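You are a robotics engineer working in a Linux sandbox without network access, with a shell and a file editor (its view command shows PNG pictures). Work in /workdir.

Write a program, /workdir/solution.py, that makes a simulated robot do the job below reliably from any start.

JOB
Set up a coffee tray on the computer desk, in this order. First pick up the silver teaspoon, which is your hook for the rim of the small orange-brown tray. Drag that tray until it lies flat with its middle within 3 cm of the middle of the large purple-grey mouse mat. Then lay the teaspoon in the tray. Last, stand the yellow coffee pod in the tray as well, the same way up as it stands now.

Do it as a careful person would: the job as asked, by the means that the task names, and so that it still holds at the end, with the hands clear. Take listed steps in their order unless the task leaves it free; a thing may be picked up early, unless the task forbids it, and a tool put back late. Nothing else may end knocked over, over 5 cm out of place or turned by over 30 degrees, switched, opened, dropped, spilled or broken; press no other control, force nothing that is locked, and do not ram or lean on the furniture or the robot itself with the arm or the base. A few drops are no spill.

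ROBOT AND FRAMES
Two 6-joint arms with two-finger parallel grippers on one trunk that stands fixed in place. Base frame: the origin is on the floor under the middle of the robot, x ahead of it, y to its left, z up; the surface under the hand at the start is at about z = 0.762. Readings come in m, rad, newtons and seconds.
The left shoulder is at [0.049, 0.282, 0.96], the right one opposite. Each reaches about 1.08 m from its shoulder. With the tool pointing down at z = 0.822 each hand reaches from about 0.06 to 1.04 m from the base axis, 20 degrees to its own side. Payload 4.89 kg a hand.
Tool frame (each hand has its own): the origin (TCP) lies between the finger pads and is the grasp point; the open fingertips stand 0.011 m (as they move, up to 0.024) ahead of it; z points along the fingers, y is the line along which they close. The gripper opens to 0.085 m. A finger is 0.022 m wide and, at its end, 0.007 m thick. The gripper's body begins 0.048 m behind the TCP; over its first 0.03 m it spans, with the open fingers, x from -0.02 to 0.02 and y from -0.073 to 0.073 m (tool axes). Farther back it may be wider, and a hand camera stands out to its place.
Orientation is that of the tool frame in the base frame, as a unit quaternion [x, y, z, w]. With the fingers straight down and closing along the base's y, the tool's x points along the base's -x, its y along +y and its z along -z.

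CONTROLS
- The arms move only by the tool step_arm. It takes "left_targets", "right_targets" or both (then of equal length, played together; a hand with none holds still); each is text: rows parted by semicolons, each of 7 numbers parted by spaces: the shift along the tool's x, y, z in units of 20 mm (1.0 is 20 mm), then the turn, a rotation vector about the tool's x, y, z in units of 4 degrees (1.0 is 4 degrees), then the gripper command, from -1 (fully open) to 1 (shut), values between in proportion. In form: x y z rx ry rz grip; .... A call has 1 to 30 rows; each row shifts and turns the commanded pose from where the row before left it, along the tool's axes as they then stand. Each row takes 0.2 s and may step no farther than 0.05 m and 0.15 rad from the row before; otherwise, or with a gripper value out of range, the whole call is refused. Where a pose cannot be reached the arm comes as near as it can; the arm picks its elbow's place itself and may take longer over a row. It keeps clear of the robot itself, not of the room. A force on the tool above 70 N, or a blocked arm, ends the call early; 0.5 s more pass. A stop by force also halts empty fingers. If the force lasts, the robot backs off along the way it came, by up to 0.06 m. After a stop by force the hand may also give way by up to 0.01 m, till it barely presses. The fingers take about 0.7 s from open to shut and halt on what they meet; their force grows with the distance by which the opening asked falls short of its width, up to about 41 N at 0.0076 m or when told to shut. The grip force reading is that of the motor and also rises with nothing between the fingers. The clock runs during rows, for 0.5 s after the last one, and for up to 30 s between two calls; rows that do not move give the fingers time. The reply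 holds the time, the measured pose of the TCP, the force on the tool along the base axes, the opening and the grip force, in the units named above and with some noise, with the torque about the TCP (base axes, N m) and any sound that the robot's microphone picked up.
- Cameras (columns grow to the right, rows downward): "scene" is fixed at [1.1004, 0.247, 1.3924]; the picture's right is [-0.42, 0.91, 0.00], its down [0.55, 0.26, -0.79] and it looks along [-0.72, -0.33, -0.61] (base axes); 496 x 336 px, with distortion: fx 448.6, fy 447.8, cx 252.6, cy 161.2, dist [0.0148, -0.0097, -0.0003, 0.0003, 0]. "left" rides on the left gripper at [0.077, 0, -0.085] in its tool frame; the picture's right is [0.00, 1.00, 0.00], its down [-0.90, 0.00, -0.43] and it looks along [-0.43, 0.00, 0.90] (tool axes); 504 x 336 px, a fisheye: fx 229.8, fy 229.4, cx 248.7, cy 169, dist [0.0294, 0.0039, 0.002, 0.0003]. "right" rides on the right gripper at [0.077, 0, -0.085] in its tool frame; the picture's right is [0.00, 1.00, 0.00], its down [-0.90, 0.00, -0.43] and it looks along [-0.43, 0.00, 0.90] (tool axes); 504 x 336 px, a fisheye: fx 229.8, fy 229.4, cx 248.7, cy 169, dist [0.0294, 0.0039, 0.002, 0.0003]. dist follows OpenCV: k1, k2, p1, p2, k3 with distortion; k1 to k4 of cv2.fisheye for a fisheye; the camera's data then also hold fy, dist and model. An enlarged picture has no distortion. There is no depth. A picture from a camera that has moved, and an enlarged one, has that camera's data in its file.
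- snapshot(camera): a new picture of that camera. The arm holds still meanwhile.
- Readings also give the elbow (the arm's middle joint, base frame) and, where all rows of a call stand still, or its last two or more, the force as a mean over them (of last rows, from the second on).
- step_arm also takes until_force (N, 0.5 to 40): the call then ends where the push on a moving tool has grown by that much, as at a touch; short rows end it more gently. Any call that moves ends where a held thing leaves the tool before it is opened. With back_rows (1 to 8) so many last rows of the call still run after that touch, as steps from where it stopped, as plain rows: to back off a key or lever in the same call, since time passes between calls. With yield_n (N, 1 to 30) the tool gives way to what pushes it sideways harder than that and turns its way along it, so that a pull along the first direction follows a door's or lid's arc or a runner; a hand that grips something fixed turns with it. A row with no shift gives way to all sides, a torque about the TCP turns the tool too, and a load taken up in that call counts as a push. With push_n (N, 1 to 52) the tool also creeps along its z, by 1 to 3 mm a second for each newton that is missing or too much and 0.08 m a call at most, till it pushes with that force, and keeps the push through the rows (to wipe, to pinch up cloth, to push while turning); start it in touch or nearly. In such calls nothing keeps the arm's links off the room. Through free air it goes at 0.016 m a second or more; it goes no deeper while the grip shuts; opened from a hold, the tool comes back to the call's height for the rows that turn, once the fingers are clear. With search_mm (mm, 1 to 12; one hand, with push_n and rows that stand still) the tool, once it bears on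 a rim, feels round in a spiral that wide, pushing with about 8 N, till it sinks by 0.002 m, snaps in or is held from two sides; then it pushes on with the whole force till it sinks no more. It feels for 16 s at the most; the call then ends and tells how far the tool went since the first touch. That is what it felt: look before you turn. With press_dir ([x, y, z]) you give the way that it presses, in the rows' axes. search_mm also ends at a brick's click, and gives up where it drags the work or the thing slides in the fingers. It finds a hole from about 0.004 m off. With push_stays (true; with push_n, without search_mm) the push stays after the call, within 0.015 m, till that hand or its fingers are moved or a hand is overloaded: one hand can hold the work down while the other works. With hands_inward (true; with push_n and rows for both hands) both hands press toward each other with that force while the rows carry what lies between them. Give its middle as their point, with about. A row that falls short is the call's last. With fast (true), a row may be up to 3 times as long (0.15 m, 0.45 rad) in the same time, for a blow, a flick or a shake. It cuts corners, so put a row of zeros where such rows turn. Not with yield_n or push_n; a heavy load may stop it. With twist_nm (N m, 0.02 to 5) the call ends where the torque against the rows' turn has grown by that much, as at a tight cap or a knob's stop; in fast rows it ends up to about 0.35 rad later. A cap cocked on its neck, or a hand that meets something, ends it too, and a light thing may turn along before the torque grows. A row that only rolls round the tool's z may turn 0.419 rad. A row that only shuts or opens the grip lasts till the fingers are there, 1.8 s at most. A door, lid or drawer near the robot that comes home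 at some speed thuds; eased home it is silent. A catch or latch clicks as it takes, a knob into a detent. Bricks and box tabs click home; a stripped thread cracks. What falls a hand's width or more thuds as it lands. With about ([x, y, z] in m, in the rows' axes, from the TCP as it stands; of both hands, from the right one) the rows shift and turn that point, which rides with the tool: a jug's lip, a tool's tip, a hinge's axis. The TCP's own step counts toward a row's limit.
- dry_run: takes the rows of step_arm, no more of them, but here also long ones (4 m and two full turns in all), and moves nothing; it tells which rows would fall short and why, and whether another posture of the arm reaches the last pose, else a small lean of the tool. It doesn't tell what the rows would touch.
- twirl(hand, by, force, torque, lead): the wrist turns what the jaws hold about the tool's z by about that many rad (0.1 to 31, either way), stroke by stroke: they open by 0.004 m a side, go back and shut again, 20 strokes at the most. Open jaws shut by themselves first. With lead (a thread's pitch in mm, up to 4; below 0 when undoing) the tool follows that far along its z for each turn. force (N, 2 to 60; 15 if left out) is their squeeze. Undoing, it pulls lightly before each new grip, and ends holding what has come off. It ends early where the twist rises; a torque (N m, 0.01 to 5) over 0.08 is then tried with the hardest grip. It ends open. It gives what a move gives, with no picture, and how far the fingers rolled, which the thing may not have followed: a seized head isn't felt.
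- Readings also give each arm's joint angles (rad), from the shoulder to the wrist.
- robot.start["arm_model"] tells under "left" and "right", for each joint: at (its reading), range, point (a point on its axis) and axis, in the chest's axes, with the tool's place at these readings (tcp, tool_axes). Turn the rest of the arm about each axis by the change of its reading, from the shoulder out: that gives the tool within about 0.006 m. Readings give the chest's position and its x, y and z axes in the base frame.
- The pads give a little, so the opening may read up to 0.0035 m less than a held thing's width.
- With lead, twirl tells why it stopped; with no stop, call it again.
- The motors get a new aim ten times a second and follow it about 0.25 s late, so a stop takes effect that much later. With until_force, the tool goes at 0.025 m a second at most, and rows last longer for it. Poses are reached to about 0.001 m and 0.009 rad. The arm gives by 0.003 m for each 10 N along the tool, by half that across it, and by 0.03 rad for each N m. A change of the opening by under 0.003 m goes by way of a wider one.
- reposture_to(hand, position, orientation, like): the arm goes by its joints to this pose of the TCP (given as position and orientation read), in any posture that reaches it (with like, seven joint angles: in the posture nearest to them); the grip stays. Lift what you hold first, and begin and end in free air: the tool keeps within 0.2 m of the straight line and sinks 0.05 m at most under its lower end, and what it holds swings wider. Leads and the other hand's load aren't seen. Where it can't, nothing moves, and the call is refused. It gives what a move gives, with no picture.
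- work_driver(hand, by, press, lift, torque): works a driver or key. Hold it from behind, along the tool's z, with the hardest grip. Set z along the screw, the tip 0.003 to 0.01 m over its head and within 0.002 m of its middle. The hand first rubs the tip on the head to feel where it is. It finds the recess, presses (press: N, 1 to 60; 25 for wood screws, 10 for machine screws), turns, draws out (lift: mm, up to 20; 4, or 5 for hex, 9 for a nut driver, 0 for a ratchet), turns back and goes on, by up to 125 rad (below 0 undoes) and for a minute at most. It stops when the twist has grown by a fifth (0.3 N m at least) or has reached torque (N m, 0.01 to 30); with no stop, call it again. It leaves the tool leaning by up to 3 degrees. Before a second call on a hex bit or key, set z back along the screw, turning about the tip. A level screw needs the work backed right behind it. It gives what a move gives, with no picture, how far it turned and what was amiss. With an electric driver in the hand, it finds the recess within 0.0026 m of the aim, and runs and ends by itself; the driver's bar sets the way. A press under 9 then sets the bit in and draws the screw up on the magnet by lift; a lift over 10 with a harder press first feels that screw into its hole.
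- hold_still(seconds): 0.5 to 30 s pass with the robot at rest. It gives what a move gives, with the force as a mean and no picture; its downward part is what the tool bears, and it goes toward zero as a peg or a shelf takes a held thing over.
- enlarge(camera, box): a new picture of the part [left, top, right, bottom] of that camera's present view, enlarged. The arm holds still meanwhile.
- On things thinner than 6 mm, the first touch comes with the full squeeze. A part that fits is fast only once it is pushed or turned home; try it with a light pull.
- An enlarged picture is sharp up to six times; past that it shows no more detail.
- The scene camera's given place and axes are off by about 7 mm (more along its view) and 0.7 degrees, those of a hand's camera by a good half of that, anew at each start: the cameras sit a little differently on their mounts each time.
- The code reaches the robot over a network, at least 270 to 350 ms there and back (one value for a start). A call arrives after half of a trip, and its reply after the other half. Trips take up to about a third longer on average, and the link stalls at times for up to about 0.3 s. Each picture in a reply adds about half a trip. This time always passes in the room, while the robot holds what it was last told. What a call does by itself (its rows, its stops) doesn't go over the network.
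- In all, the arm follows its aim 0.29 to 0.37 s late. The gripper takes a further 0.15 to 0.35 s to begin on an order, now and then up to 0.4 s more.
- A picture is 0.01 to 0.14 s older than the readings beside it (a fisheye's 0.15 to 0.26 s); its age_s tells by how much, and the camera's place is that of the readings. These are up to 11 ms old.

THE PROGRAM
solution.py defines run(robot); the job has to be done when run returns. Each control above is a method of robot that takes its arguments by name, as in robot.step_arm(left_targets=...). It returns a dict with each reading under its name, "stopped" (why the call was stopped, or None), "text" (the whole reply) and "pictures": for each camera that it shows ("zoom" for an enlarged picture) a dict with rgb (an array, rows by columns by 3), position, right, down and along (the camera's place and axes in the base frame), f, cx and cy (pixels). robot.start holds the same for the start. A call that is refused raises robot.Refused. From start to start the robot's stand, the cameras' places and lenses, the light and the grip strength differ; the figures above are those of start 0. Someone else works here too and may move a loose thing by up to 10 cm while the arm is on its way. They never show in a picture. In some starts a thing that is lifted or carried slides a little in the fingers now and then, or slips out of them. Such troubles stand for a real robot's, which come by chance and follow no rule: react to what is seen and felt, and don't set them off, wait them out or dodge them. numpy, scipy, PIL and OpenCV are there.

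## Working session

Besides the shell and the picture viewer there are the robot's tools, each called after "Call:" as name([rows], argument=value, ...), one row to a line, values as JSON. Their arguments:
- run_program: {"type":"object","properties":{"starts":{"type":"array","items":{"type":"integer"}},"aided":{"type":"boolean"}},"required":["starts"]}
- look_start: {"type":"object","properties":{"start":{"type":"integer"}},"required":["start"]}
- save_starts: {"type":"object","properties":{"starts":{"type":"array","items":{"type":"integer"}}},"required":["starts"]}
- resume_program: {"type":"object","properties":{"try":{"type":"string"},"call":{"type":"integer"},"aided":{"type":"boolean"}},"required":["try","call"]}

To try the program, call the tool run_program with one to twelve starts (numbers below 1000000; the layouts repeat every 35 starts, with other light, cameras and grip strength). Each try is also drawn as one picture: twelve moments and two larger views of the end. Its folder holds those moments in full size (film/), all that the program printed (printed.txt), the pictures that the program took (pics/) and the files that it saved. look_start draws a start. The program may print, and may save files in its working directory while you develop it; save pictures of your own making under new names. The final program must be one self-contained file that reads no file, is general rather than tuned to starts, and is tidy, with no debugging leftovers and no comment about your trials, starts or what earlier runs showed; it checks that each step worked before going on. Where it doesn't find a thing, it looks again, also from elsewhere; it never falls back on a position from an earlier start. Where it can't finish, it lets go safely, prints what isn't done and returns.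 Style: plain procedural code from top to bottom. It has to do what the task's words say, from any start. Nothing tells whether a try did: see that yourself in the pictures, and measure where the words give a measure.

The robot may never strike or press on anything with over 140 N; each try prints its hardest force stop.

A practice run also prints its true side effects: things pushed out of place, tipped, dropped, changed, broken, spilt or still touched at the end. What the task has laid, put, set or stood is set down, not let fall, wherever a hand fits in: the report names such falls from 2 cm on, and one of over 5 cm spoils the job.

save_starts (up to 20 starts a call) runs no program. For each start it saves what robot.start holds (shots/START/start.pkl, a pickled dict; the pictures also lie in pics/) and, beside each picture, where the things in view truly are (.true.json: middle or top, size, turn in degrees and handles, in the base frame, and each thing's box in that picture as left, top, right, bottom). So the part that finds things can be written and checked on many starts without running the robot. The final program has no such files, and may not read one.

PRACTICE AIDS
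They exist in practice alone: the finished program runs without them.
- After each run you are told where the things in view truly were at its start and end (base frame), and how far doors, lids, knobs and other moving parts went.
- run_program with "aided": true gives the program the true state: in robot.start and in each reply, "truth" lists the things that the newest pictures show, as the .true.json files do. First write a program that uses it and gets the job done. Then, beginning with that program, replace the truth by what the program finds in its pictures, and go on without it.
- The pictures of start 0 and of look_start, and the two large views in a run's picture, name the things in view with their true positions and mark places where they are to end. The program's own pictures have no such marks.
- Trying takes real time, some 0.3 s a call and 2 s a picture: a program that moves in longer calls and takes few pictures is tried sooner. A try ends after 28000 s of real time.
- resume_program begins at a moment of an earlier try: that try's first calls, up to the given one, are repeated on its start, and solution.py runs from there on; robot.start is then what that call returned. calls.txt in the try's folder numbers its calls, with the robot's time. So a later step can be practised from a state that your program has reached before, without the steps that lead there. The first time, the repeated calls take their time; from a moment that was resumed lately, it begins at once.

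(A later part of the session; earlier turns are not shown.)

```bash
cd /workdir && mkdir -p dev && cat > dev/tab.py <<'E'
import pickle, json, numpy as np
for i in range(40):
    s=pickle.load(open(f'shots/{i}/start.pkl','rb'))
    T={}
    for c in ['scene','left','right']:
        for t in json.load(open(f'shots/{i}/pics/000_{c}.true.json'))['things']:
            if 'key' in t['name']: continue
            T.setdefault(t['name'],t)
    print(i,'L',s['left_position'],'R',s['right_position'], 'cam',s['pictures']['scene']['position'])
    for n,t in T.items():
        if 'cord' in n: continue
        print('    ',n,t['centre'],t.get('size'),t.get('yaw'),t.get('tilt'),t.get('foot_top_z'),t.get('handles'))
E
python3 dev/tab.py
```

```text
0 L [0.6348, 0.241, 1.0206] R [0.42, -0.2203, 1.0051] cam [1.1004 0.247  1.3924]
     teaspoon [0.431, -0.134, 0.772] [0.14, 0.029, 0.014] -45.0 0 [0.765, 0.779] [[0.418, -0.121, 0.772]]
     pod tray [0.633, -0.18, 0.772] [0.2, 0.13, 0.015] -135.0 0 [0.765, 0.78] None
     mouse mat [0.593, -0.064, 0.763] [0.44, 0.38, 0.003] -134.0 0 [0.762, 0.765] None
     coffee pod [0.633, 0.124, 0.784] [0.048, 0.048, 0.039] -135.0 0 [0.765, 0.804] None
1 L [0.4116, 0.4989, 1.0556] R [0.3843, 0.0505, 1.0899] cam [0.5725 0.8719 1.4676]
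     teaspoon [0.35, 0.21, 0.772] [0.14, 0.029, 0.014] 0.0 0 [0.765, 0.779] [[0.331, 0.21, 0.772]]
     pod tray [0.525, 0.32, 0.772] [0.2, 0.13, 0.015] -90.0 0 [0.765, 0.78] None
     mouse mat [0.415, 0.374, 0.763] [0.44, 0.38, 0.003] -89.0 0 [0.762, 0.765] None
     coffee pod [0.31, 0.535, 0.784] [0.048, 0.048, 0.039] -90.0 0 [0.765, 0.804] None
2 L [0.65, 0.3219, 1.0224] R [0.4381, -0.1814, 1.0448] cam [1.1546 0.3131 1.3429]
     teaspoon [0.431, -0.064, 0.772] [0.14, 0.029, 0.014] -45.0 0 [0.765, 0.779] [[0.418, -0.05, 0.772]]
     pod tray [0.633, -0.11, 0.772] [0.2, 0.13, 0.015] -135.0 0 [0.765, 0.78] None
     mouse mat [0.593, 0.007, 0.763] [0.44, 0.38, 0.003] -134.0 0 [0.762, 0.765] None
     coffee pod [0.633, 0.194, 0.784] [0.048, 0.048, 0.039] -135.0 0 [0.765, 0.804] None
3 L [0.5407, 0.1482, 1.0707] R [0.4826, -0.2853, 1.0863] cam [1.0176 0.3068 1.4246]
     teaspoon [0.431, -0.134, 0.772] [0.14, 0.029, 0.014] -45.0 0 [0.765, 0.779] [[0.418, -0.121, 0.772]]
     pod tray [0.633, -0.18, 0.772] [0.2, 0.13, 0.015] -135.0 0 [0.765, 0.78] None
     mouse mat [0.593, -0.064, 0.763] [0.44, 0.38, 0.003] -134.0 0 [0.762, 0.765] None
     coffee pod [0.633, 0.124, 0.784] [0.048, 0.048, 0.039] -135.0 0 [0.765, 0.804] None
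     computer glass door [0.731, -0.394, 1.044] None None None None [[0.864, -0.242, 1.162]]
     desk lamp [0.561, -0.39, 0.995] [0.244, 0.217, 0.466] -135.0 0 [0.762, 1.228] None
     desk lamp button [0.552, -0.424, 0.779] None None None None [[0.552, -0.424, 0.783]]
     trinket pot lid [0.732, -0.293, 0.84] [0.074, 0.074, 0.04] -135.0 0 [0.82, 0.86] None
4 L [0.3541, 0.5449, 1.042] R [0.473, 0.0332, 0.9899] cam [0.6704 1.0866 1.7288]
     teaspoon [0.35, 0.21, 0.772] [0.14, 0.029, 0.014] 0.0 0 [0.765, 0.779] [[0.331, 0.21, 0.772]]
     pod tray [0.525, 0.32, 0.772] [0.2, 0.13, 0.015] -90.0 0 [0.765, 0.78] None
     mouse mat [0.415, 0.374, 0.763] [0.44, 0.38, 0.003] -89.0 0 [0.762, 0.765] None
     coffee pod [0.31, 0.535, 0.784] [0.048, 0.048, 0.039] -90.0 0 [0.765, 0.804] None
     desk lamp [0.623, 0.121, 0.995] [0.244, 0.217, 0.466] -90.0 0 [0.762, 1.228] None
     desk lamp button [0.64, 0.09, 0.779] None None None None [[0.64, 0.09, 0.783]]
5 L [0.517, 0.2163, 1.0747] R [0.4193, -0.2221, 1.0056] cam [0.189  0.6058 1.3344]
     teaspoon [0.431, -0.064, 0.772] [0.14, 0.029, 0.014] -45.0 0 [0.765, 0.779] [[0.418, -0.05, 0.772]]
     pod tray [0.633, -0.109, 0.772] [0.2, 0.13, 0.015] -135.0 0 [0.765, 0.78] None
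     mouse mat [0.593, 0.007, 0.763] [0.44, 0.38, 0.003] -134.0 0 [0.762, 0.765] None
     coffee pod [0.633, 0.195, 0.784] [0.048, 0.048, 0.039] -135.0 0 [0.765, 0.804] None
     desk lamp [0.561, -0.319, 0.995] [0.244, 0.217, 0.466] -135.0 0 [0.762, 1.228] None
     desk lamp button [0.552, -0.353, 0.779] None None None None [[0.552, -0.353, 0.783]]
     computer glass door [0.731, -0.323, 1.044] None None None None [[0.864, -0.171, 1.162]]
     trinket pot lid [0.732, -0.223, 0.84] [0.074, 0.074, 0.04] -135.0 0 [0.82, 0.86] None
     trinket pot [0.732, -0.223, 0.791] [0.087, 0.085, 0.058] -135.0 0 [0.762, 0.82] None
6 L [0.6334, 0.2249, 1.0739] R [0.4905, -0.2715, 1.0624] cam [0.9771 0.4244 1.3639]
     teaspoon [0.431, -0.134, 0.772] [0.14, 0.029, 0.014] -45.0 0 [0.765, 0.779] [[0.418, -0.121, 0.772]]
     pod tray [0.633, -0.18, 0.772] [0.2, 0.13, 0.015] -135.0 0 [0.765, 0.78] None
     mouse mat [0.593, -0.064, 0.763] [0.44, 0.38, 0.003] -134.0 0 [0.762, 0.765] None
     coffee pod [0.633, 0.124, 0.784] [0.048, 0.048, 0.039] -135.0 0 [0.765, 0.804] None
     computer glass door [0.731, -0.394, 1.044] None None None None [[0.864, -0.242, 1.162]]
     desk lamp [0.561, -0.39, 0.995] [0.244, 0.217, 0.466] -135.0 0 [0.762, 1.228] None
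     desk lamp button [0.552, -0.424, 0.779] None None None None [[0.552, -0.424, 0.783]]
7 L [0.4016, 0.5395, 1.0568] R [0.4707, 0.0579, 1.0847] cam [0.1502 0.9624 1.3501]
     teaspoon [0.35, 0.21, 0.772] [0.14, 0.029, 0.014] 0.0 0 [0.765, 0.779] [[0.331, 0.21, 0.772]]
     pod tray [0.525, 0.32, 0.772] [0.2, 0.13, 0.015] -90.0 0 [0.765, 0.78] None
     mouse mat [0.415, 0.374, 0.763] [0.44, 0.38, 0.003] -89.0 0 [0.762, 0.765] None
     coffee pod [0.31, 0.535, 0.784] [0.048, 0.048, 0.039] -90.0 0 [0.765, 0.804] None
8 L [0.5562, 0.2345, 1.0764] R [0.429, -0.2022, 1.0483] cam [1.1172 0.2988 1.3752]
     teaspoon [0.431, -0.064, 0.772] [0.14, 0.029, 0.014] -45.0 0 [0.765, 0.779] [[0.418, -0.05, 0.772]]
     pod tray [0.633, -0.109, 0.772] [0.2, 0.13, 0.015] -135.0 0 [0.765, 0.78] None
     mouse mat [0.593, 0.007, 0.763] [0.44, 0.38, 0.003] -134.0 0 [0.762, 0.765] None
     coffee pod [0.633, 0.195, 0.784] [0.048, 0.048, 0.039] -135.0 0 [0.765, 0.804] None
     desk lamp [0.561, -0.319, 0.995] [0.244, 0.217, 0.466] -135.0 0 [0.762, 1.228] None
     computer glass door [0.731, -0.323, 1.044] None None None None [[0.864, -0.171, 1.162]]
     desk lamp button [0.552, -0.353, 0.779] None None None None [[0.552, -0.353, 0.783]]
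9 L [0.5585, 0.2248, 1.0364] R [0.4231, -0.2145, 1.0639] cam [1.0513 0.2753 1.4118]
     teaspoon [0.431, -0.134, 0.772] [0.14, 0.029, 0.014] -45.0 0 [0.765, 0.779] [[0.418, -0.121, 0.772]]
     pod tray [0.633, -0.18, 0.772] [0.2, 0.13, 0.015] -135.0 0 [0.765, 0.78] None
     mouse mat [0.593, -0.064, 0.763] [0.44, 0.38, 0.003] -134.0 0 [0.762, 0.765] None
     coffee pod [0.633, 0.124, 0.784] [0.048, 0.048, 0.039] -135.0 0 [0.765, 0.804] None
10 L [0.4704, 0.5339, 1.0726] R [0.5602, 0.0124, 1.0458] cam [0.0417 0.9069 1.368 ]
     teaspoon [0.35, 0.21, 0.772] [0.14, 0.029, 0.014] 0.0 0 [0.765, 0.779] [[0.331, 0.21, 0.772]]
     pod tray [0.525, 0.32, 0.772] [0.2, 0.13, 0.015] -90.0 0 [0.765, 0.78] None
     mouse mat [0.415, 0.374, 0.763] [0.44, 0.38, 0.003] -89.0 0 [0.762, 0.765] None
     coffee pod [0.31, 0.535, 0.784] [0.048, 0.048, 0.039] -90.0 0 [0.765, 0.804] None
     desk lamp [0.623, 0.121, 0.995] [0.244, 0.217, 0.466] -90.0 0 [0.762, 1.228] None
     wide monitor power button [0.739, 0.565, 1.057] None None None None [[0.739, 0.565, 1.054]]
     desk lamp button [0.64, 0.09, 0.779] None None None None [[0.64, 0.09, 0.783]]
     computer glass door [0.745, 0.238, 1.044] None None None None [[0.732, 0.44, 1.162]]
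     ballpoint pen [0.644, 0.427, 0.838] [0.009, 0.008, 0.145] -90.0 7 [0.766, 0.911] None
11 L [0.5265, 0.1924, 1.0338] R [0.4234, -0.2136, 1.0352] cam [1.0513 0.338  1.4274]
     teaspoon [0.431, -0.064, 0.772] [0.14, 0.029, 0.014] -45.0 0 [0.765, 0.779] [[0.418, -0.05, 0.772]]
     pod tray [0.633, -0.109, 0.772] [0.2, 0.13, 0.015] -135.0 0 [0.765, 0.78] None
     mouse mat [0.593, 0.007, 0.763] [0.44, 0.38, 0.003] -134.0 0 [0.762, 0.765] None
     coffee pod [0.633, 0.195, 0.784] [0.048, 0.048, 0.039] -135.0 0 [0.765, 0.804] None
     desk lamp [0.561, -0.319, 0.995] [0.244, 0.217, 0.466] -135.0 0 [0.762, 1.228] None
     desk lamp button [0.552, -0.353, 0.779] None None None None [[0.552, -0.353, 0.783]]
     computer glass door [0.731, -0.323, 1.044] None None None None [[0.864, -0.171, 1.162]]
12 L [0.3884, 0.5173, 1.0791] R [0.4718, 0.05, 1.0331] cam [0.1456 0.9456 1.3727]
     teaspoon [0.35, 0.21, 0.772] [0.14, 0.029, 0.014] 0.0 0 [0.765, 0.779] [[0.331, 0.21, 0.772]]
     pod tray [0.525, 0.32, 0.772] [0.2, 0.13, 0.015] -90.0 0 [0.765, 0.78] None
     mouse mat [0.415, 0.374, 0.763] [0.44, 0.38, 0.003] -89.0 0 [0.762, 0.765] None
     coffee pod [0.31, 0.535, 0.784] [0.048, 0.048, 0.039] -90.0 0 [0.765, 0.804] None
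     desk lamp [0.623, 0.121, 0.995] [0.244, 0.217, 0.466] -90.0 0 [0.762, 1.228] None
     desk lamp button [0.64, 0.09, 0.779] None None None None [[0.64, 0.09, 0.783]]
     computer glass door [0.745, 0.238, 1.044] None None None None [[0.732, 0.44, 1.162]]
13 L [0.628, 0.2544, 1.0269] R [0.4476, -0.1568, 1.0872] cam [0.9826 0.0181 1.5881]
     teaspoon [0.431, -0.064, 0.772] [0.14, 0.029, 0.014] -45.0 0 [0.765, 0.779] [[0.418, -0.05, 0.772]]
     pod tray [0.633, -0.109, 0.772] [0.2, 0.13, 0.015] -135.0 0 [0.765, 0.78] None
     mouse mat [0.593, 0.007, 0.763] [0.44, 0.38, 0.003] -134.0 0 [0.762, 0.765] None
     coffee pod [0.633, 0.195, 0.784] [0.048, 0.048, 0.039] -135.0 0 [0.765, 0.804] None
14 L [0.433, 0.585, 1.0465] R [0.5606, 0.0041, 1.0151] cam [0.7989 0.4887 1.5921]
     teaspoon [0.35, 0.21, 0.772] [0.14, 0.029, 0.014] 0.0 0 [0.765, 0.779] [[0.331, 0.21, 0.772]]
     pod tray [0.525, 0.32, 0.772] [0.2, 0.13, 0.015] -90.0 0 [0.765, 0.78] None
     mouse mat [0.415, 0.374, 0.763] [0.44, 0.38, 0.003] -89.0 0 [0.762, 0.765] None
     coffee pod [0.31, 0.535, 0.784] [0.048, 0.048, 0.039] -90.0 0 [0.765, 0.804] None
     desk lamp [0.622, 0.121, 0.995] [0.244, 0.217, 0.466] -90.0 0 [0.762, 1.228] None
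     desk lamp button [0.64, 0.09, 0.779] None None None None [[0.64, 0.09, 0.783]]
15 L [0.6505, 0.3073, 1.004] R [0.4506, -0.1487, 1.0553] cam [0.2469 0.6472 1.3153]
     teaspoon [0.431, -0.064, 0.772] [0.14, 0.029, 0.014] -45.0 0 [0.765, 0.779] [[0.418, -0.05, 0.772]]
     pod tray [0.633, -0.109, 0.772] [0.2, 0.13, 0.015] -135.0 0 [0.765, 0.78] None
     mouse mat [0.593, 0.007, 0.763] [0.44, 0.38, 0.003] -134.0 0 [0.762, 0.765] None
     coffee pod [0.633, 0.195, 0.784] [0.048, 0.048, 0.039] -135.0 0 [0.765, 0.804] None
16 L [0.3664, 0.4962, 1.0042] R [0.4697, 0.0672, 0.9906] cam [0.7346 0.5924 1.5829]
     teaspoon [0.35, 0.21, 0.772] [0.14, 0.029, 0.014] 0.0 0 [0.765, 0.779] [[0.331, 0.21, 0.772]]
     pod tray [0.525, 0.32, 0.772] [0.2, 0.13, 0.015] -90.0 0 [0.765, 0.78] None
     mouse mat [0.415, 0.374, 0.763] [0.44, 0.38, 0.003] -89.0 0 [0.762, 0.765] None
     coffee pod [0.31, 0.535, 0.784] [0.048, 0.048, 0.039] -90.0 0 [0.765, 0.804] None
     desk lamp [0.623, 0.121, 0.995] [0.244, 0.217, 0.466] -90.0 0 [0.762, 1.228] None
     desk lamp button [0.64, 0.09, 0.779] None None None None [[0.64, 0.09, 0.783]]
17 L [0.692, 0.2394, 1.0205] R [0.4452, -0.1636, 1.021] cam [1.012  0.3225 1.4754]
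     teaspoon [0.431, -0.064, 0.772] [0.14, 0.029, 0.014] -45.0 0 [0.765, 0.779] [[0.418, -0.05, 0.772]]
     pod tray [0.633, -0.11, 0.772] [0.2, 0.13, 0.015] -135.0 0 [0.765, 0.78] None
     mouse mat [0.593, 0.007, 0.763] [0.44, 0.38, 0.003] -134.0 0 [0.762, 0.765] None
     coffee pod [0.633, 0.194, 0.784] [0.048, 0.048, 0.039] -135.0 0 [0.765, 0.804] None
18 L [0.4012, 0.5073, 1.0526] R [0.4726, 0.0391, 0.9829] cam [0.7623 0.6337 1.5482]
     teaspoon [0.35, 0.21, 0.772] [0.14, 0.029, 0.014] 0.0 0 [0.765, 0.779] [[0.331, 0.21, 0.772]]
     pod tray [0.525, 0.32, 0.772] [0.2, 0.13, 0.015] -90.0 0 [0.765, 0.78] None
     mouse mat [0.415, 0.374, 0.763] [0.44, 0.38, 0.003] -89.0 0 [0.762, 0.765] None
     coffee pod [0.31, 0.535, 0.784] [0.048, 0.048, 0.039] -90.0 0 [0.765, 0.804] None
     desk lamp [0.623, 0.121, 0.995] [0.244, 0.217, 0.466] -90.0 0 [0.762, 1.228] None
     desk lamp button [0.64, 0.09, 0.779] None None None None [[0.64, 0.09, 0.783]]
19 L [0.609, 0.2956, 1.0659] R [0.4276, -0.2055, 1.0838] cam [0.9348 0.3268 1.5344]
     teaspoon [0.431, -0.064, 0.772] [0.14, 0.029, 0.014] -45.0 0 [0.765, 0.779] [[0.418, -0.05, 0.772]]
     pod tray [0.633, -0.109, 0.772] [0.2, 0.13, 0.015] -135.0 0 [0.765, 0.78] None
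     mouse mat [0.593, 0.007, 0.763] [0.44, 0.38, 0.003] -134.0 0 [0.762, 0.765] None
     coffee pod [0.633, 0.195, 0.784] [0.048, 0.048, 0.039] -135.0 0 [0.765, 0.804] None
     computer glass door [0.731, -0.323, 1.044] None None None None [[0.864, -0.171, 1.162]]
     desk lamp [0.561, -0.319, 0.995] [0.244, 0.217, 0.466] -135.0 0 [0.762, 1.228] None
20 L [0.4029, 0.4464, 0.9859] R [0.4682, 0.075, 1.0015] cam [-0.2051  0.56    1.4323]
     teaspoon [0.35, 0.21, 0.772] [0.14, 0.029, 0.014] 0.0 0 [0.765, 0.779] [[0.331, 0.21, 0.772]]
     pod tray [0.525, 0.32, 0.772] [0.2, 0.13, 0.015] -90.0 0 [0.765, 0.78] None
     mouse mat [0.415, 0.374, 0.763] [0.44, 0.38, 0.003] -89.0 0 [0.762, 0.765] None
     coffee pod [0.31, 0.535, 0.784] [0.048, 0.048, 0.039] -90.0 0 [0.765, 0.804] None
     desk lamp [0.622, 0.121, 0.995] [0.244, 0.217, 0.466] -90.0 0 [0.762, 1.228] None
     desk lamp button [0.64, 0.09, 0.779] None None None None [[0.64, 0.09, 0.783]]
     ballpoint pen [0.644, 0.427, 0.838] [0.009, 0.008, 0.145] -90.0 7 [0.766, 0.911] None
21 L [0.6611, 0.2831, 1.0648] R [0.4518, -0.1448, 1.0034] cam [1.0758 0.1284 1.4942]
     teaspoon [0.431, -0.064, 0.772] [0.14, 0.029, 0.014] -45.0 0 [0.765, 0.779] [[0.418, -0.05, 0.772]]
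     pod tray [0.633, -0.11, 0.772] [0.2, 0.13, 0.015] -135.0 0 [0.765, 0.78] None
     mouse mat [0.593, 0.007, 0.763] [0.44, 0.38, 0.003] -134.0 0 [0.762, 0.765] None
     coffee pod [0.633, 0.194, 0.784] [0.048, 0.048, 0.039] -135.0 0 [0.765, 0.804] None
     desk lamp [0.561, -0.319, 0.995] [0.244, 0.217, 0.466] -135.0 0 [0.762, 1.228] None
22 L [0.4819, 0.5375, 1.0356] R [0.5594, 0.0276, 1.0629] cam [0.2131 0.9821 1.362 ]
     teaspoon [0.35, 0.21, 0.772] [0.14, 0.029, 0.014] 0.0 0 [0.765, 0.779] [[0.331, 0.21, 0.772]]
     pod tray [0.525, 0.32, 0.772] [0.2, 0.13, 0.015] -90.0 0 [0.765, 0.78] None
     mouse mat [0.415, 0.374, 0.763] [0.44, 0.38, 0.003] -89.0 0 [0.762, 0.765] None
     coffee pod [0.31, 0.535, 0.784] [0.048, 0.048, 0.039] -90.0 0 [0.765, 0.804] None
     desk lamp [0.623, 0.121, 0.995] [0.244, 0.217, 0.466] -90.0 0 [0.762, 1.228] None
     ballpoint pen [0.644, 0.427, 0.838] [0.009, 0.008, 0.145] -90.0 7 [0.766, 0.911] None
     computer glass door [0.745, 0.238, 1.044] None None None None [[0.732, 0.44, 1.162]]
23 L [0.6285, 0.2439, 1.0744] R [0.4435, -0.1688, 1.0649] cam [ 1.0034 -0.0417  1.5724]
     teaspoon [0.431, -0.064, 0.772] [0.14, 0.029, 0.014] -45.0 0 [0.765, 0.779] [[0.418, -0.05, 0.772]]
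     pod tray [0.633, -0.11, 0.772] [0.2, 0.13, 0.015] -135.0 0 [0.765, 0.78] None
     mouse mat [0.593, 0.007, 0.763] [0.44, 0.38, 0.003] -134.0 0 [0.762, 0.765] None
     coffee pod [0.633, 0.194, 0.784] [0.048, 0.048, 0.039] -135.0 0 [0.765, 0.804] None
     computer glass door [0.731, -0.323, 1.044] None None None None [[0.864, -0.171, 1.162]]
24 L [0.3743, 0.5382, 1.0775] R [0.4705, 0.0599, 1.0687] cam [0.6466 1.0101 1.803 ]
     teaspoon [0.35, 0.21, 0.772] [0.14, 0.029, 0.014] 0.0 0 [0.765, 0.779] [[0.331, 0.21, 0.772]]
     pod tray [0.525, 0.32, 0.772] [0.2, 0.13, 0.015] -90.0 0 [0.765, 0.78] None
     mouse mat [0.415, 0.374, 0.763] [0.44, 0.38, 0.003] -89.0 0 [0.762, 0.765] None
     coffee pod [0.31, 0.535, 0.784] [0.048, 0.048, 0.039] -90.0 0 [0.765, 0.804] None
     desk lamp [0.623, 0.121, 0.995] [0.244, 0.217, 0.466] -90.0 0 [0.762, 1.228] None
25 L [0.639, 0.2799, 1.0581] R [0.4461, -0.1612, 1.0013] cam [1.0115 0.4324 1.3928]
     teaspoon [0.431, -0.064, 0.772] [0.14, 0.029, 0.014] -45.0 0 [0.765, 0.779] [[0.418, -0.05, 0.772]]
     pod tray [0.633, -0.11, 0.772] [0.2, 0.13, 0.015] -135.0 0 [0.765, 0.78] None
     mouse mat [0.593, 0.007, 0.763] [0.44, 0.38, 0.003] -134.0 0 [0.762, 0.765] None
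     coffee pod [0.633, 0.194, 0.784] [0.048, 0.048, 0.039] -135.0 0 [0.765, 0.804] None
     desk lamp [0.561, -0.319, 0.995] [0.244, 0.217, 0.466] -135.0 0 [0.762, 1.228] None
     desk lamp button [0.552, -0.354, 0.779] None None None None [[0.552, -0.354, 0.783]]
26 L [0.437, 0.5235, 1.0655] R [0.4712, 0.0548, 1.0439] cam [0.8003 0.4848 1.5784]
     teaspoon [0.35, 0.21, 0.772] [0.14, 0.029, 0.014] 0.0 0 [0.765, 0.779] [[0.331, 0.21, 0.772]]
     pod tray [0.525, 0.32, 0.772] [0.2, 0.13, 0.015] -90.0 0 [0.765, 0.78] None
     mouse mat [0.415, 0.374, 0.763] [0.44, 0.38, 0.003] -89.0 0 [0.762, 0.765] None
     coffee pod [0.31, 0.535, 0.784] [0.048, 0.048, 0.039] -90.0 0 [0.765, 0.804] None
     desk lamp [0.623, 0.121, 0.995] [0.244, 0.217, 0.466] -90.0 0 [0.762, 1.228] None
     desk lamp button [0.64, 0.09, 0.779] None None None None [[0.64, 0.09, 0.783]]
27 L [0.5695, 0.2217, 1.0098] R [0.4292, -0.2019, 1.0126] cam [1.1325 0.297  1.8612]
     teaspoon [0.431, -0.064, 0.772] [0.14, 0.029, 0.014] -45.0 0 [0.765, 0.779] [[0.418, -0.05, 0.772]]
     pod tray [0.633, -0.109, 0.772] [0.2, 0.13, 0.015] -135.0 0 [0.765, 0.78] None
     mouse mat [0.593, 0.007, 0.763] [0.44, 0.38, 0.003] -134.0 0 [0.762, 0.765] None
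     coffee pod [0.633, 0.195, 0.784] [0.048, 0.048, 0.039] -135.0 0 [0.765, 0.804] None
     desk lamp [0.561, -0.319, 0.995] [0.244, 0.217, 0.466] -135.0 0 [0.762, 1.228] None
     desk lamp button [0.552, -0.353, 0.779] None None None None [[0.552, -0.353, 0.783]]
28 L [0.4963, 0.5899, 1.0232] R [0.4726, 0.0401, 0.981] cam [0.6914 0.7786 1.4961]
     teaspoon [0.35, 0.21, 0.772] [0.14, 0.029, 0.014] 0.0 0 [0.765, 0.779] [[0.331, 0.21, 0.772]]
     pod tray [0.525, 0.32, 0.772] [0.2, 0.13, 0.015] -90.0 0 [0.765, 0.78] None
     mouse mat [0.415, 0.374, 0.763] [0.44, 0.38, 0.003] -89.0 0 [0.762, 0.765] None
     coffee pod [0.31, 0.535, 0.784] [0.048, 0.048, 0.039] -90.0 0 [0.765, 0.804] None
     desk lamp [0.623, 0.121, 0.995] [0.244, 0.217, 0.466] -90.0 0 [0.762, 1.228] None
29 L [0.7052, 0.2373, 0.9857] R [0.4312, -0.1979, 0.9862] cam [1.2903 0.3569 1.7089]
     teaspoon [0.431, -0.064, 0.772] [0.14, 0.029, 0.014] -45.0 0 [0.765, 0.779] [[0.418, -0.05, 0.772]]
     pod tray [0.633, -0.109, 0.772] [0.2, 0.13, 0.015] -135.0 0 [0.765, 0.78] None
     mouse mat [0.593, 0.007, 0.763] [0.44, 0.38, 0.003] -134.0 0 [0.762, 0.765] None
     coffee pod [0.633, 0.195, 0.784] [0.048, 0.048, 0.039] -135.0 0 [0.765, 0.804] None
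30 L [0.611, 0.2537, 1.0781] R [0.4469, -0.1589, 1.0393] cam [1.0588 0.2614 1.4649]
     teaspoon [0.431, -0.064, 0.772] [0.14, 0.029, 0.014] -45.0 0 [0.765, 0.779] [[0.418, -0.05, 0.772]]
     pod tray [0.633, -0.109, 0.772] [0.2, 0.13, 0.015] -135.0 0 [0.765, 0.78] None
     mouse mat [0.593, 0.007, 0.763] [0.44, 0.38, 0.003] -134.0 0 [0.762, 0.765] None
     coffee pod [0.633, 0.195, 0.784] [0.048, 0.048, 0.039] -135.0 0 [0.765, 0.804] None
     desk lamp [0.561, -0.319, 0.995] [0.244, 0.217, 0.466] -135.0 0 [0.762, 1.228] None
     computer glass door [0.731, -0.323, 1.044] None None None None [[0.864, -0.171, 1.162]]
     desk lamp button [0.552, -0.353, 0.779] None None None None [[0.552, -0.353, 0.783]]
31 L [0.5876, 0.3028, 0.9802] R [0.447, -0.1587, 1.0166] cam [ 0.9935 -0.0428  1.5796]
     teaspoon [0.431, -0.064, 0.772] [0.14, 0.029, 0.014] -45.0 0 [0.765, 0.779] [[0.418, -0.05, 0.772]]
     pod tray [0.633, -0.109, 0.772] [0.2, 0.13, 0.015] -135.0 0 [0.765, 0.78] None
     mouse mat [0.593, 0.007, 0.763] [0.44, 0.38, 0.003] -134.0 0 [0.762, 0.765] None
     coffee pod [0.633, 0.195, 0.784] [0.048, 0.048, 0.039] -135.0 0 [0.765, 0.804] None
32 L [0.6537, 0.3169, 1.0583] R [0.452, -0.1444, 1.0527] cam [1.076  0.0176 1.5247]
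     teaspoon [0.431, -0.064, 0.772] [0.14, 0.029, 0.014] -45.0 0 [0.765, 0.779] [[0.418, -0.05, 0.772]]
     pod tray [0.633, -0.109, 0.772] [0.2, 0.13, 0.015] -135.0 0 [0.765, 0.78] None
     mouse mat [0.593, 0.007, 0.763] [0.44, 0.38, 0.003] -134.0 0 [0.762, 0.765] None
     coffee pod [0.633, 0.195, 0.784] [0.048, 0.048, 0.039] -135.0 0 [0.765, 0.804] None
33 L [0.5778, 0.2508, 1.0347] R [0.4481, -0.1554, 0.984] cam [0.1355 0.5595 1.3538]
     teaspoon [0.431, -0.064, 0.772] [0.14, 0.029, 0.014] -45.0 0 [0.765, 0.779] [[0.418, -0.05, 0.772]]
     pod tray [0.633, -0.11, 0.772] [0.2, 0.13, 0.015] -135.0 0 [0.765, 0.78] None
     mouse mat [0.593, 0.007, 0.763] [0.44, 0.38, 0.003] -134.0 0 [0.762, 0.765] None
     coffee pod [0.633, 0.194, 0.784] [0.048, 0.048, 0.039] -135.0 0 [0.765, 0.804] None
     desk lamp [0.561, -0.319, 0.995] [0.244, 0.217, 0.466] -135.0 0 [0.762, 1.228] None
     desk lamp button [0.552, -0.354, 0.779] None None None None [[0.552, -0.354, 0.783]]
34 L [0.5026, 0.248, 1.0744] R [0.4514, -0.1459, 1.0784] cam [1.2654 0.3972 1.7146]
     teaspoon [0.431, -0.064, 0.772] [0.14, 0.029, 0.014] -45.0 0 [0.765, 0.779] [[0.418, -0.05, 0.772]]
     pod tray [0.633, -0.109, 0.772] [0.2, 0.13, 0.015] -135.0 0 [0.765, 0.78] None
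     mouse mat [0.593, 0.007, 0.763] [0.44, 0.38, 0.003] -134.0 0 [0.762, 0.765] None
     coffee pod [0.633, 0.195, 0.784] [0.048, 0.048, 0.039] -135.0 0 [0.765, 0.804] None
     computer glass door [0.731, -0.323, 1.044] None None None None [[0.864, -0.171, 1.162]]
     desk lamp [0.561, -0.319, 0.995] [0.244, 0.217, 0.466] -135.0 0 [0.762, 1.228] None
     desk lamp button [0.552, -0.353, 0.779] None None None None [[0.552, -0.353, 0.783]]
     trinket pot lid [0.732, -0.223, 0.84] [0.074, 0.074, 0.04] -135.0 0 [0.82, 0.86] None
     ballpoint pen [0.772, -0.139, 0.838] [0.009, 0.008, 0.145] -135.0 7 [0.766, 0.911] None
35 L [0.6268, 0.2007, 1.043] R [0.4312, -0.1975, 1.0522] cam [0.1941 0.5403 1.3271]
     teaspoon [0.431, -0.134, 0.772] [0.14, 0.029, 0.014] -45.0 0 [0.765, 0.779] [[0.418, -0.121, 0.772]]
     pod tray [0.633, -0.18, 0.772] [0.2, 0.13, 0.015] -135.0 0 [0.765, 0.78] None
     mouse mat [0.593, -0.064, 0.763] [0.44, 0.38, 0.003] -134.0 0 [0.762, 0.765] None
     coffee pod [0.633, 0.124, 0.784] [0.048, 0.048, 0.039] -135.0 0 [0.765, 0.804] None
36 L [0.4079, 0.5149, 1.0841] R [0.5603, 0.0062, 1.0379] cam [0.5964 0.7688 1.5539]
     teaspoon [0.35, 0.21, 0.772] [0.14, 0.029, 0.014] 0.0 0 [0.765, 0.779] [[0.331, 0.21, 0.772]]
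     pod tray [0.525, 0.32, 0.772] [0.2, 0.13, 0.015] -90.0 0 [0.765, 0.78] None
     mouse mat [0.415, 0.374, 0.763] [0.44, 0.38, 0.003] -89.0 0 [0.762, 0.765] None
     coffee pod [0.31, 0.535, 0.784] [0.048, 0.048, 0.039] -90.0 0 [0.765, 0.804] None
     desk lamp [0.623, 0.121, 0.995] [0.244, 0.217, 0.466] -90.0 0 [0.762, 1.228] None
     desk lamp button [0.64, 0.09, 0.779] None None None None [[0.64, 0.09, 0.783]]
     computer glass door [0.745, 0.238, 1.044] None None None None [[0.732, 0.44, 1.162]]
37 L [0.5262, 0.2782, 0.9971] R [0.4371, -0.1842, 1.088] cam [1.1148 0.2232 1.4213]
     teaspoon [0.431, -0.064, 0.772] [0.14, 0.029, 0.014] -45.0 0 [0.765, 0.779] [[0.418, -0.05, 0.772]]
     pod tray [0.633, -0.11, 0.772] [0.2, 0.13, 0.015] -135.0 0 [0.765, 0.78] None
     mouse mat [0.593, 0.007, 0.763] [0.44, 0.38, 0.003] -134.0 0 [0.762, 0.765] None
     coffee pod [0.633, 0.194, 0.784] [0.048, 0.048, 0.039] -135.0 0 [0.765, 0.804] None
     computer glass door [0.731, -0.323, 1.044] None None None None [[0.864, -0.171, 1.162]]
38 L [0.6523, 0.2094, 1.0242] R [0.4919, -0.2689, 1.0684] cam [1.0664 0.0681 1.4942]
     teaspoon [0.431, -0.134, 0.772] [0.14, 0.029, 0.014] -45.0 0 [0.765, 0.779] [[0.418, -0.121, 0.772]]
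     pod tray [0.633, -0.18, 0.772] [0.2, 0.13, 0.015] -135.0 0 [0.765, 0.78] None
     mouse mat [0.593, -0.064, 0.763] [0.44, 0.38, 0.003] -134.0 0 [0.762, 0.765] None
     coffee pod [0.633, 0.124, 0.784] [0.048, 0.048, 0.039] -135.0 0 [0.765, 0.804] None
     computer glass door [0.731, -0.394, 1.044] None None None None [[0.864, -0.242, 1.162]]
39 L [0.3698, 0.5103, 1.0598] R [0.4681, 0.0755, 1.0474] cam [0.8424 0.3812 1.5667]
     teaspoon [0.35, 0.21, 0.772] [0.14, 0.029, 0.014] 0.0 0 [0.765, 0.779] [[0.331, 0.21, 0.772]]
     pod tray [0.525, 0.32, 0.772] [0.2, 0.13, 0.015] -90.0 0 [0.765, 0.78] None
     mouse mat [0.415, 0.374, 0.763] [0.44, 0.38, 0.003] -89.0 0 [0.762, 0.765] None
     coffee pod [0.31, 0.535, 0.784] [0.048, 0.048, 0.039] -90.0 0 [0.765, 0.804] None
     desk lamp [0.623, 0.121, 0.995] [0.244, 0.217, 0.466] -90.0 0 [0.762, 1.228] None
     desk lamp button [0.64, 0.09, 0.779] None None None None [[0.64, 0.09, 0.783]]
```

```bash
cd /workdir && cat > dev/mont.py <<'E'
import pickle, numpy as np, cv2, sys
for cam in ['scene','right','left']:
  for b in range(0,40,20):
    ims=[]
    for i in range(b,b+20):
        s=pickle.load(open(f'shots/{i}/start.pkl','rb'))
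        im=s['pictures'][cam]['rgb'][:,:,::-1].copy()
        im=cv2.resize(im,(496,336))
        cv2.putText(im,str(i),(5,25),0,0.9,(0,255,0),2)
        ims.append(im)
    cv2.imwrite(f'dev/m_{cam}_{b}.png',np.vstack([np.hstack(ims[r*4:r*4+4]) for r in range(5)]))
E
python3 dev/mont.py
```

```text
(no output)
```

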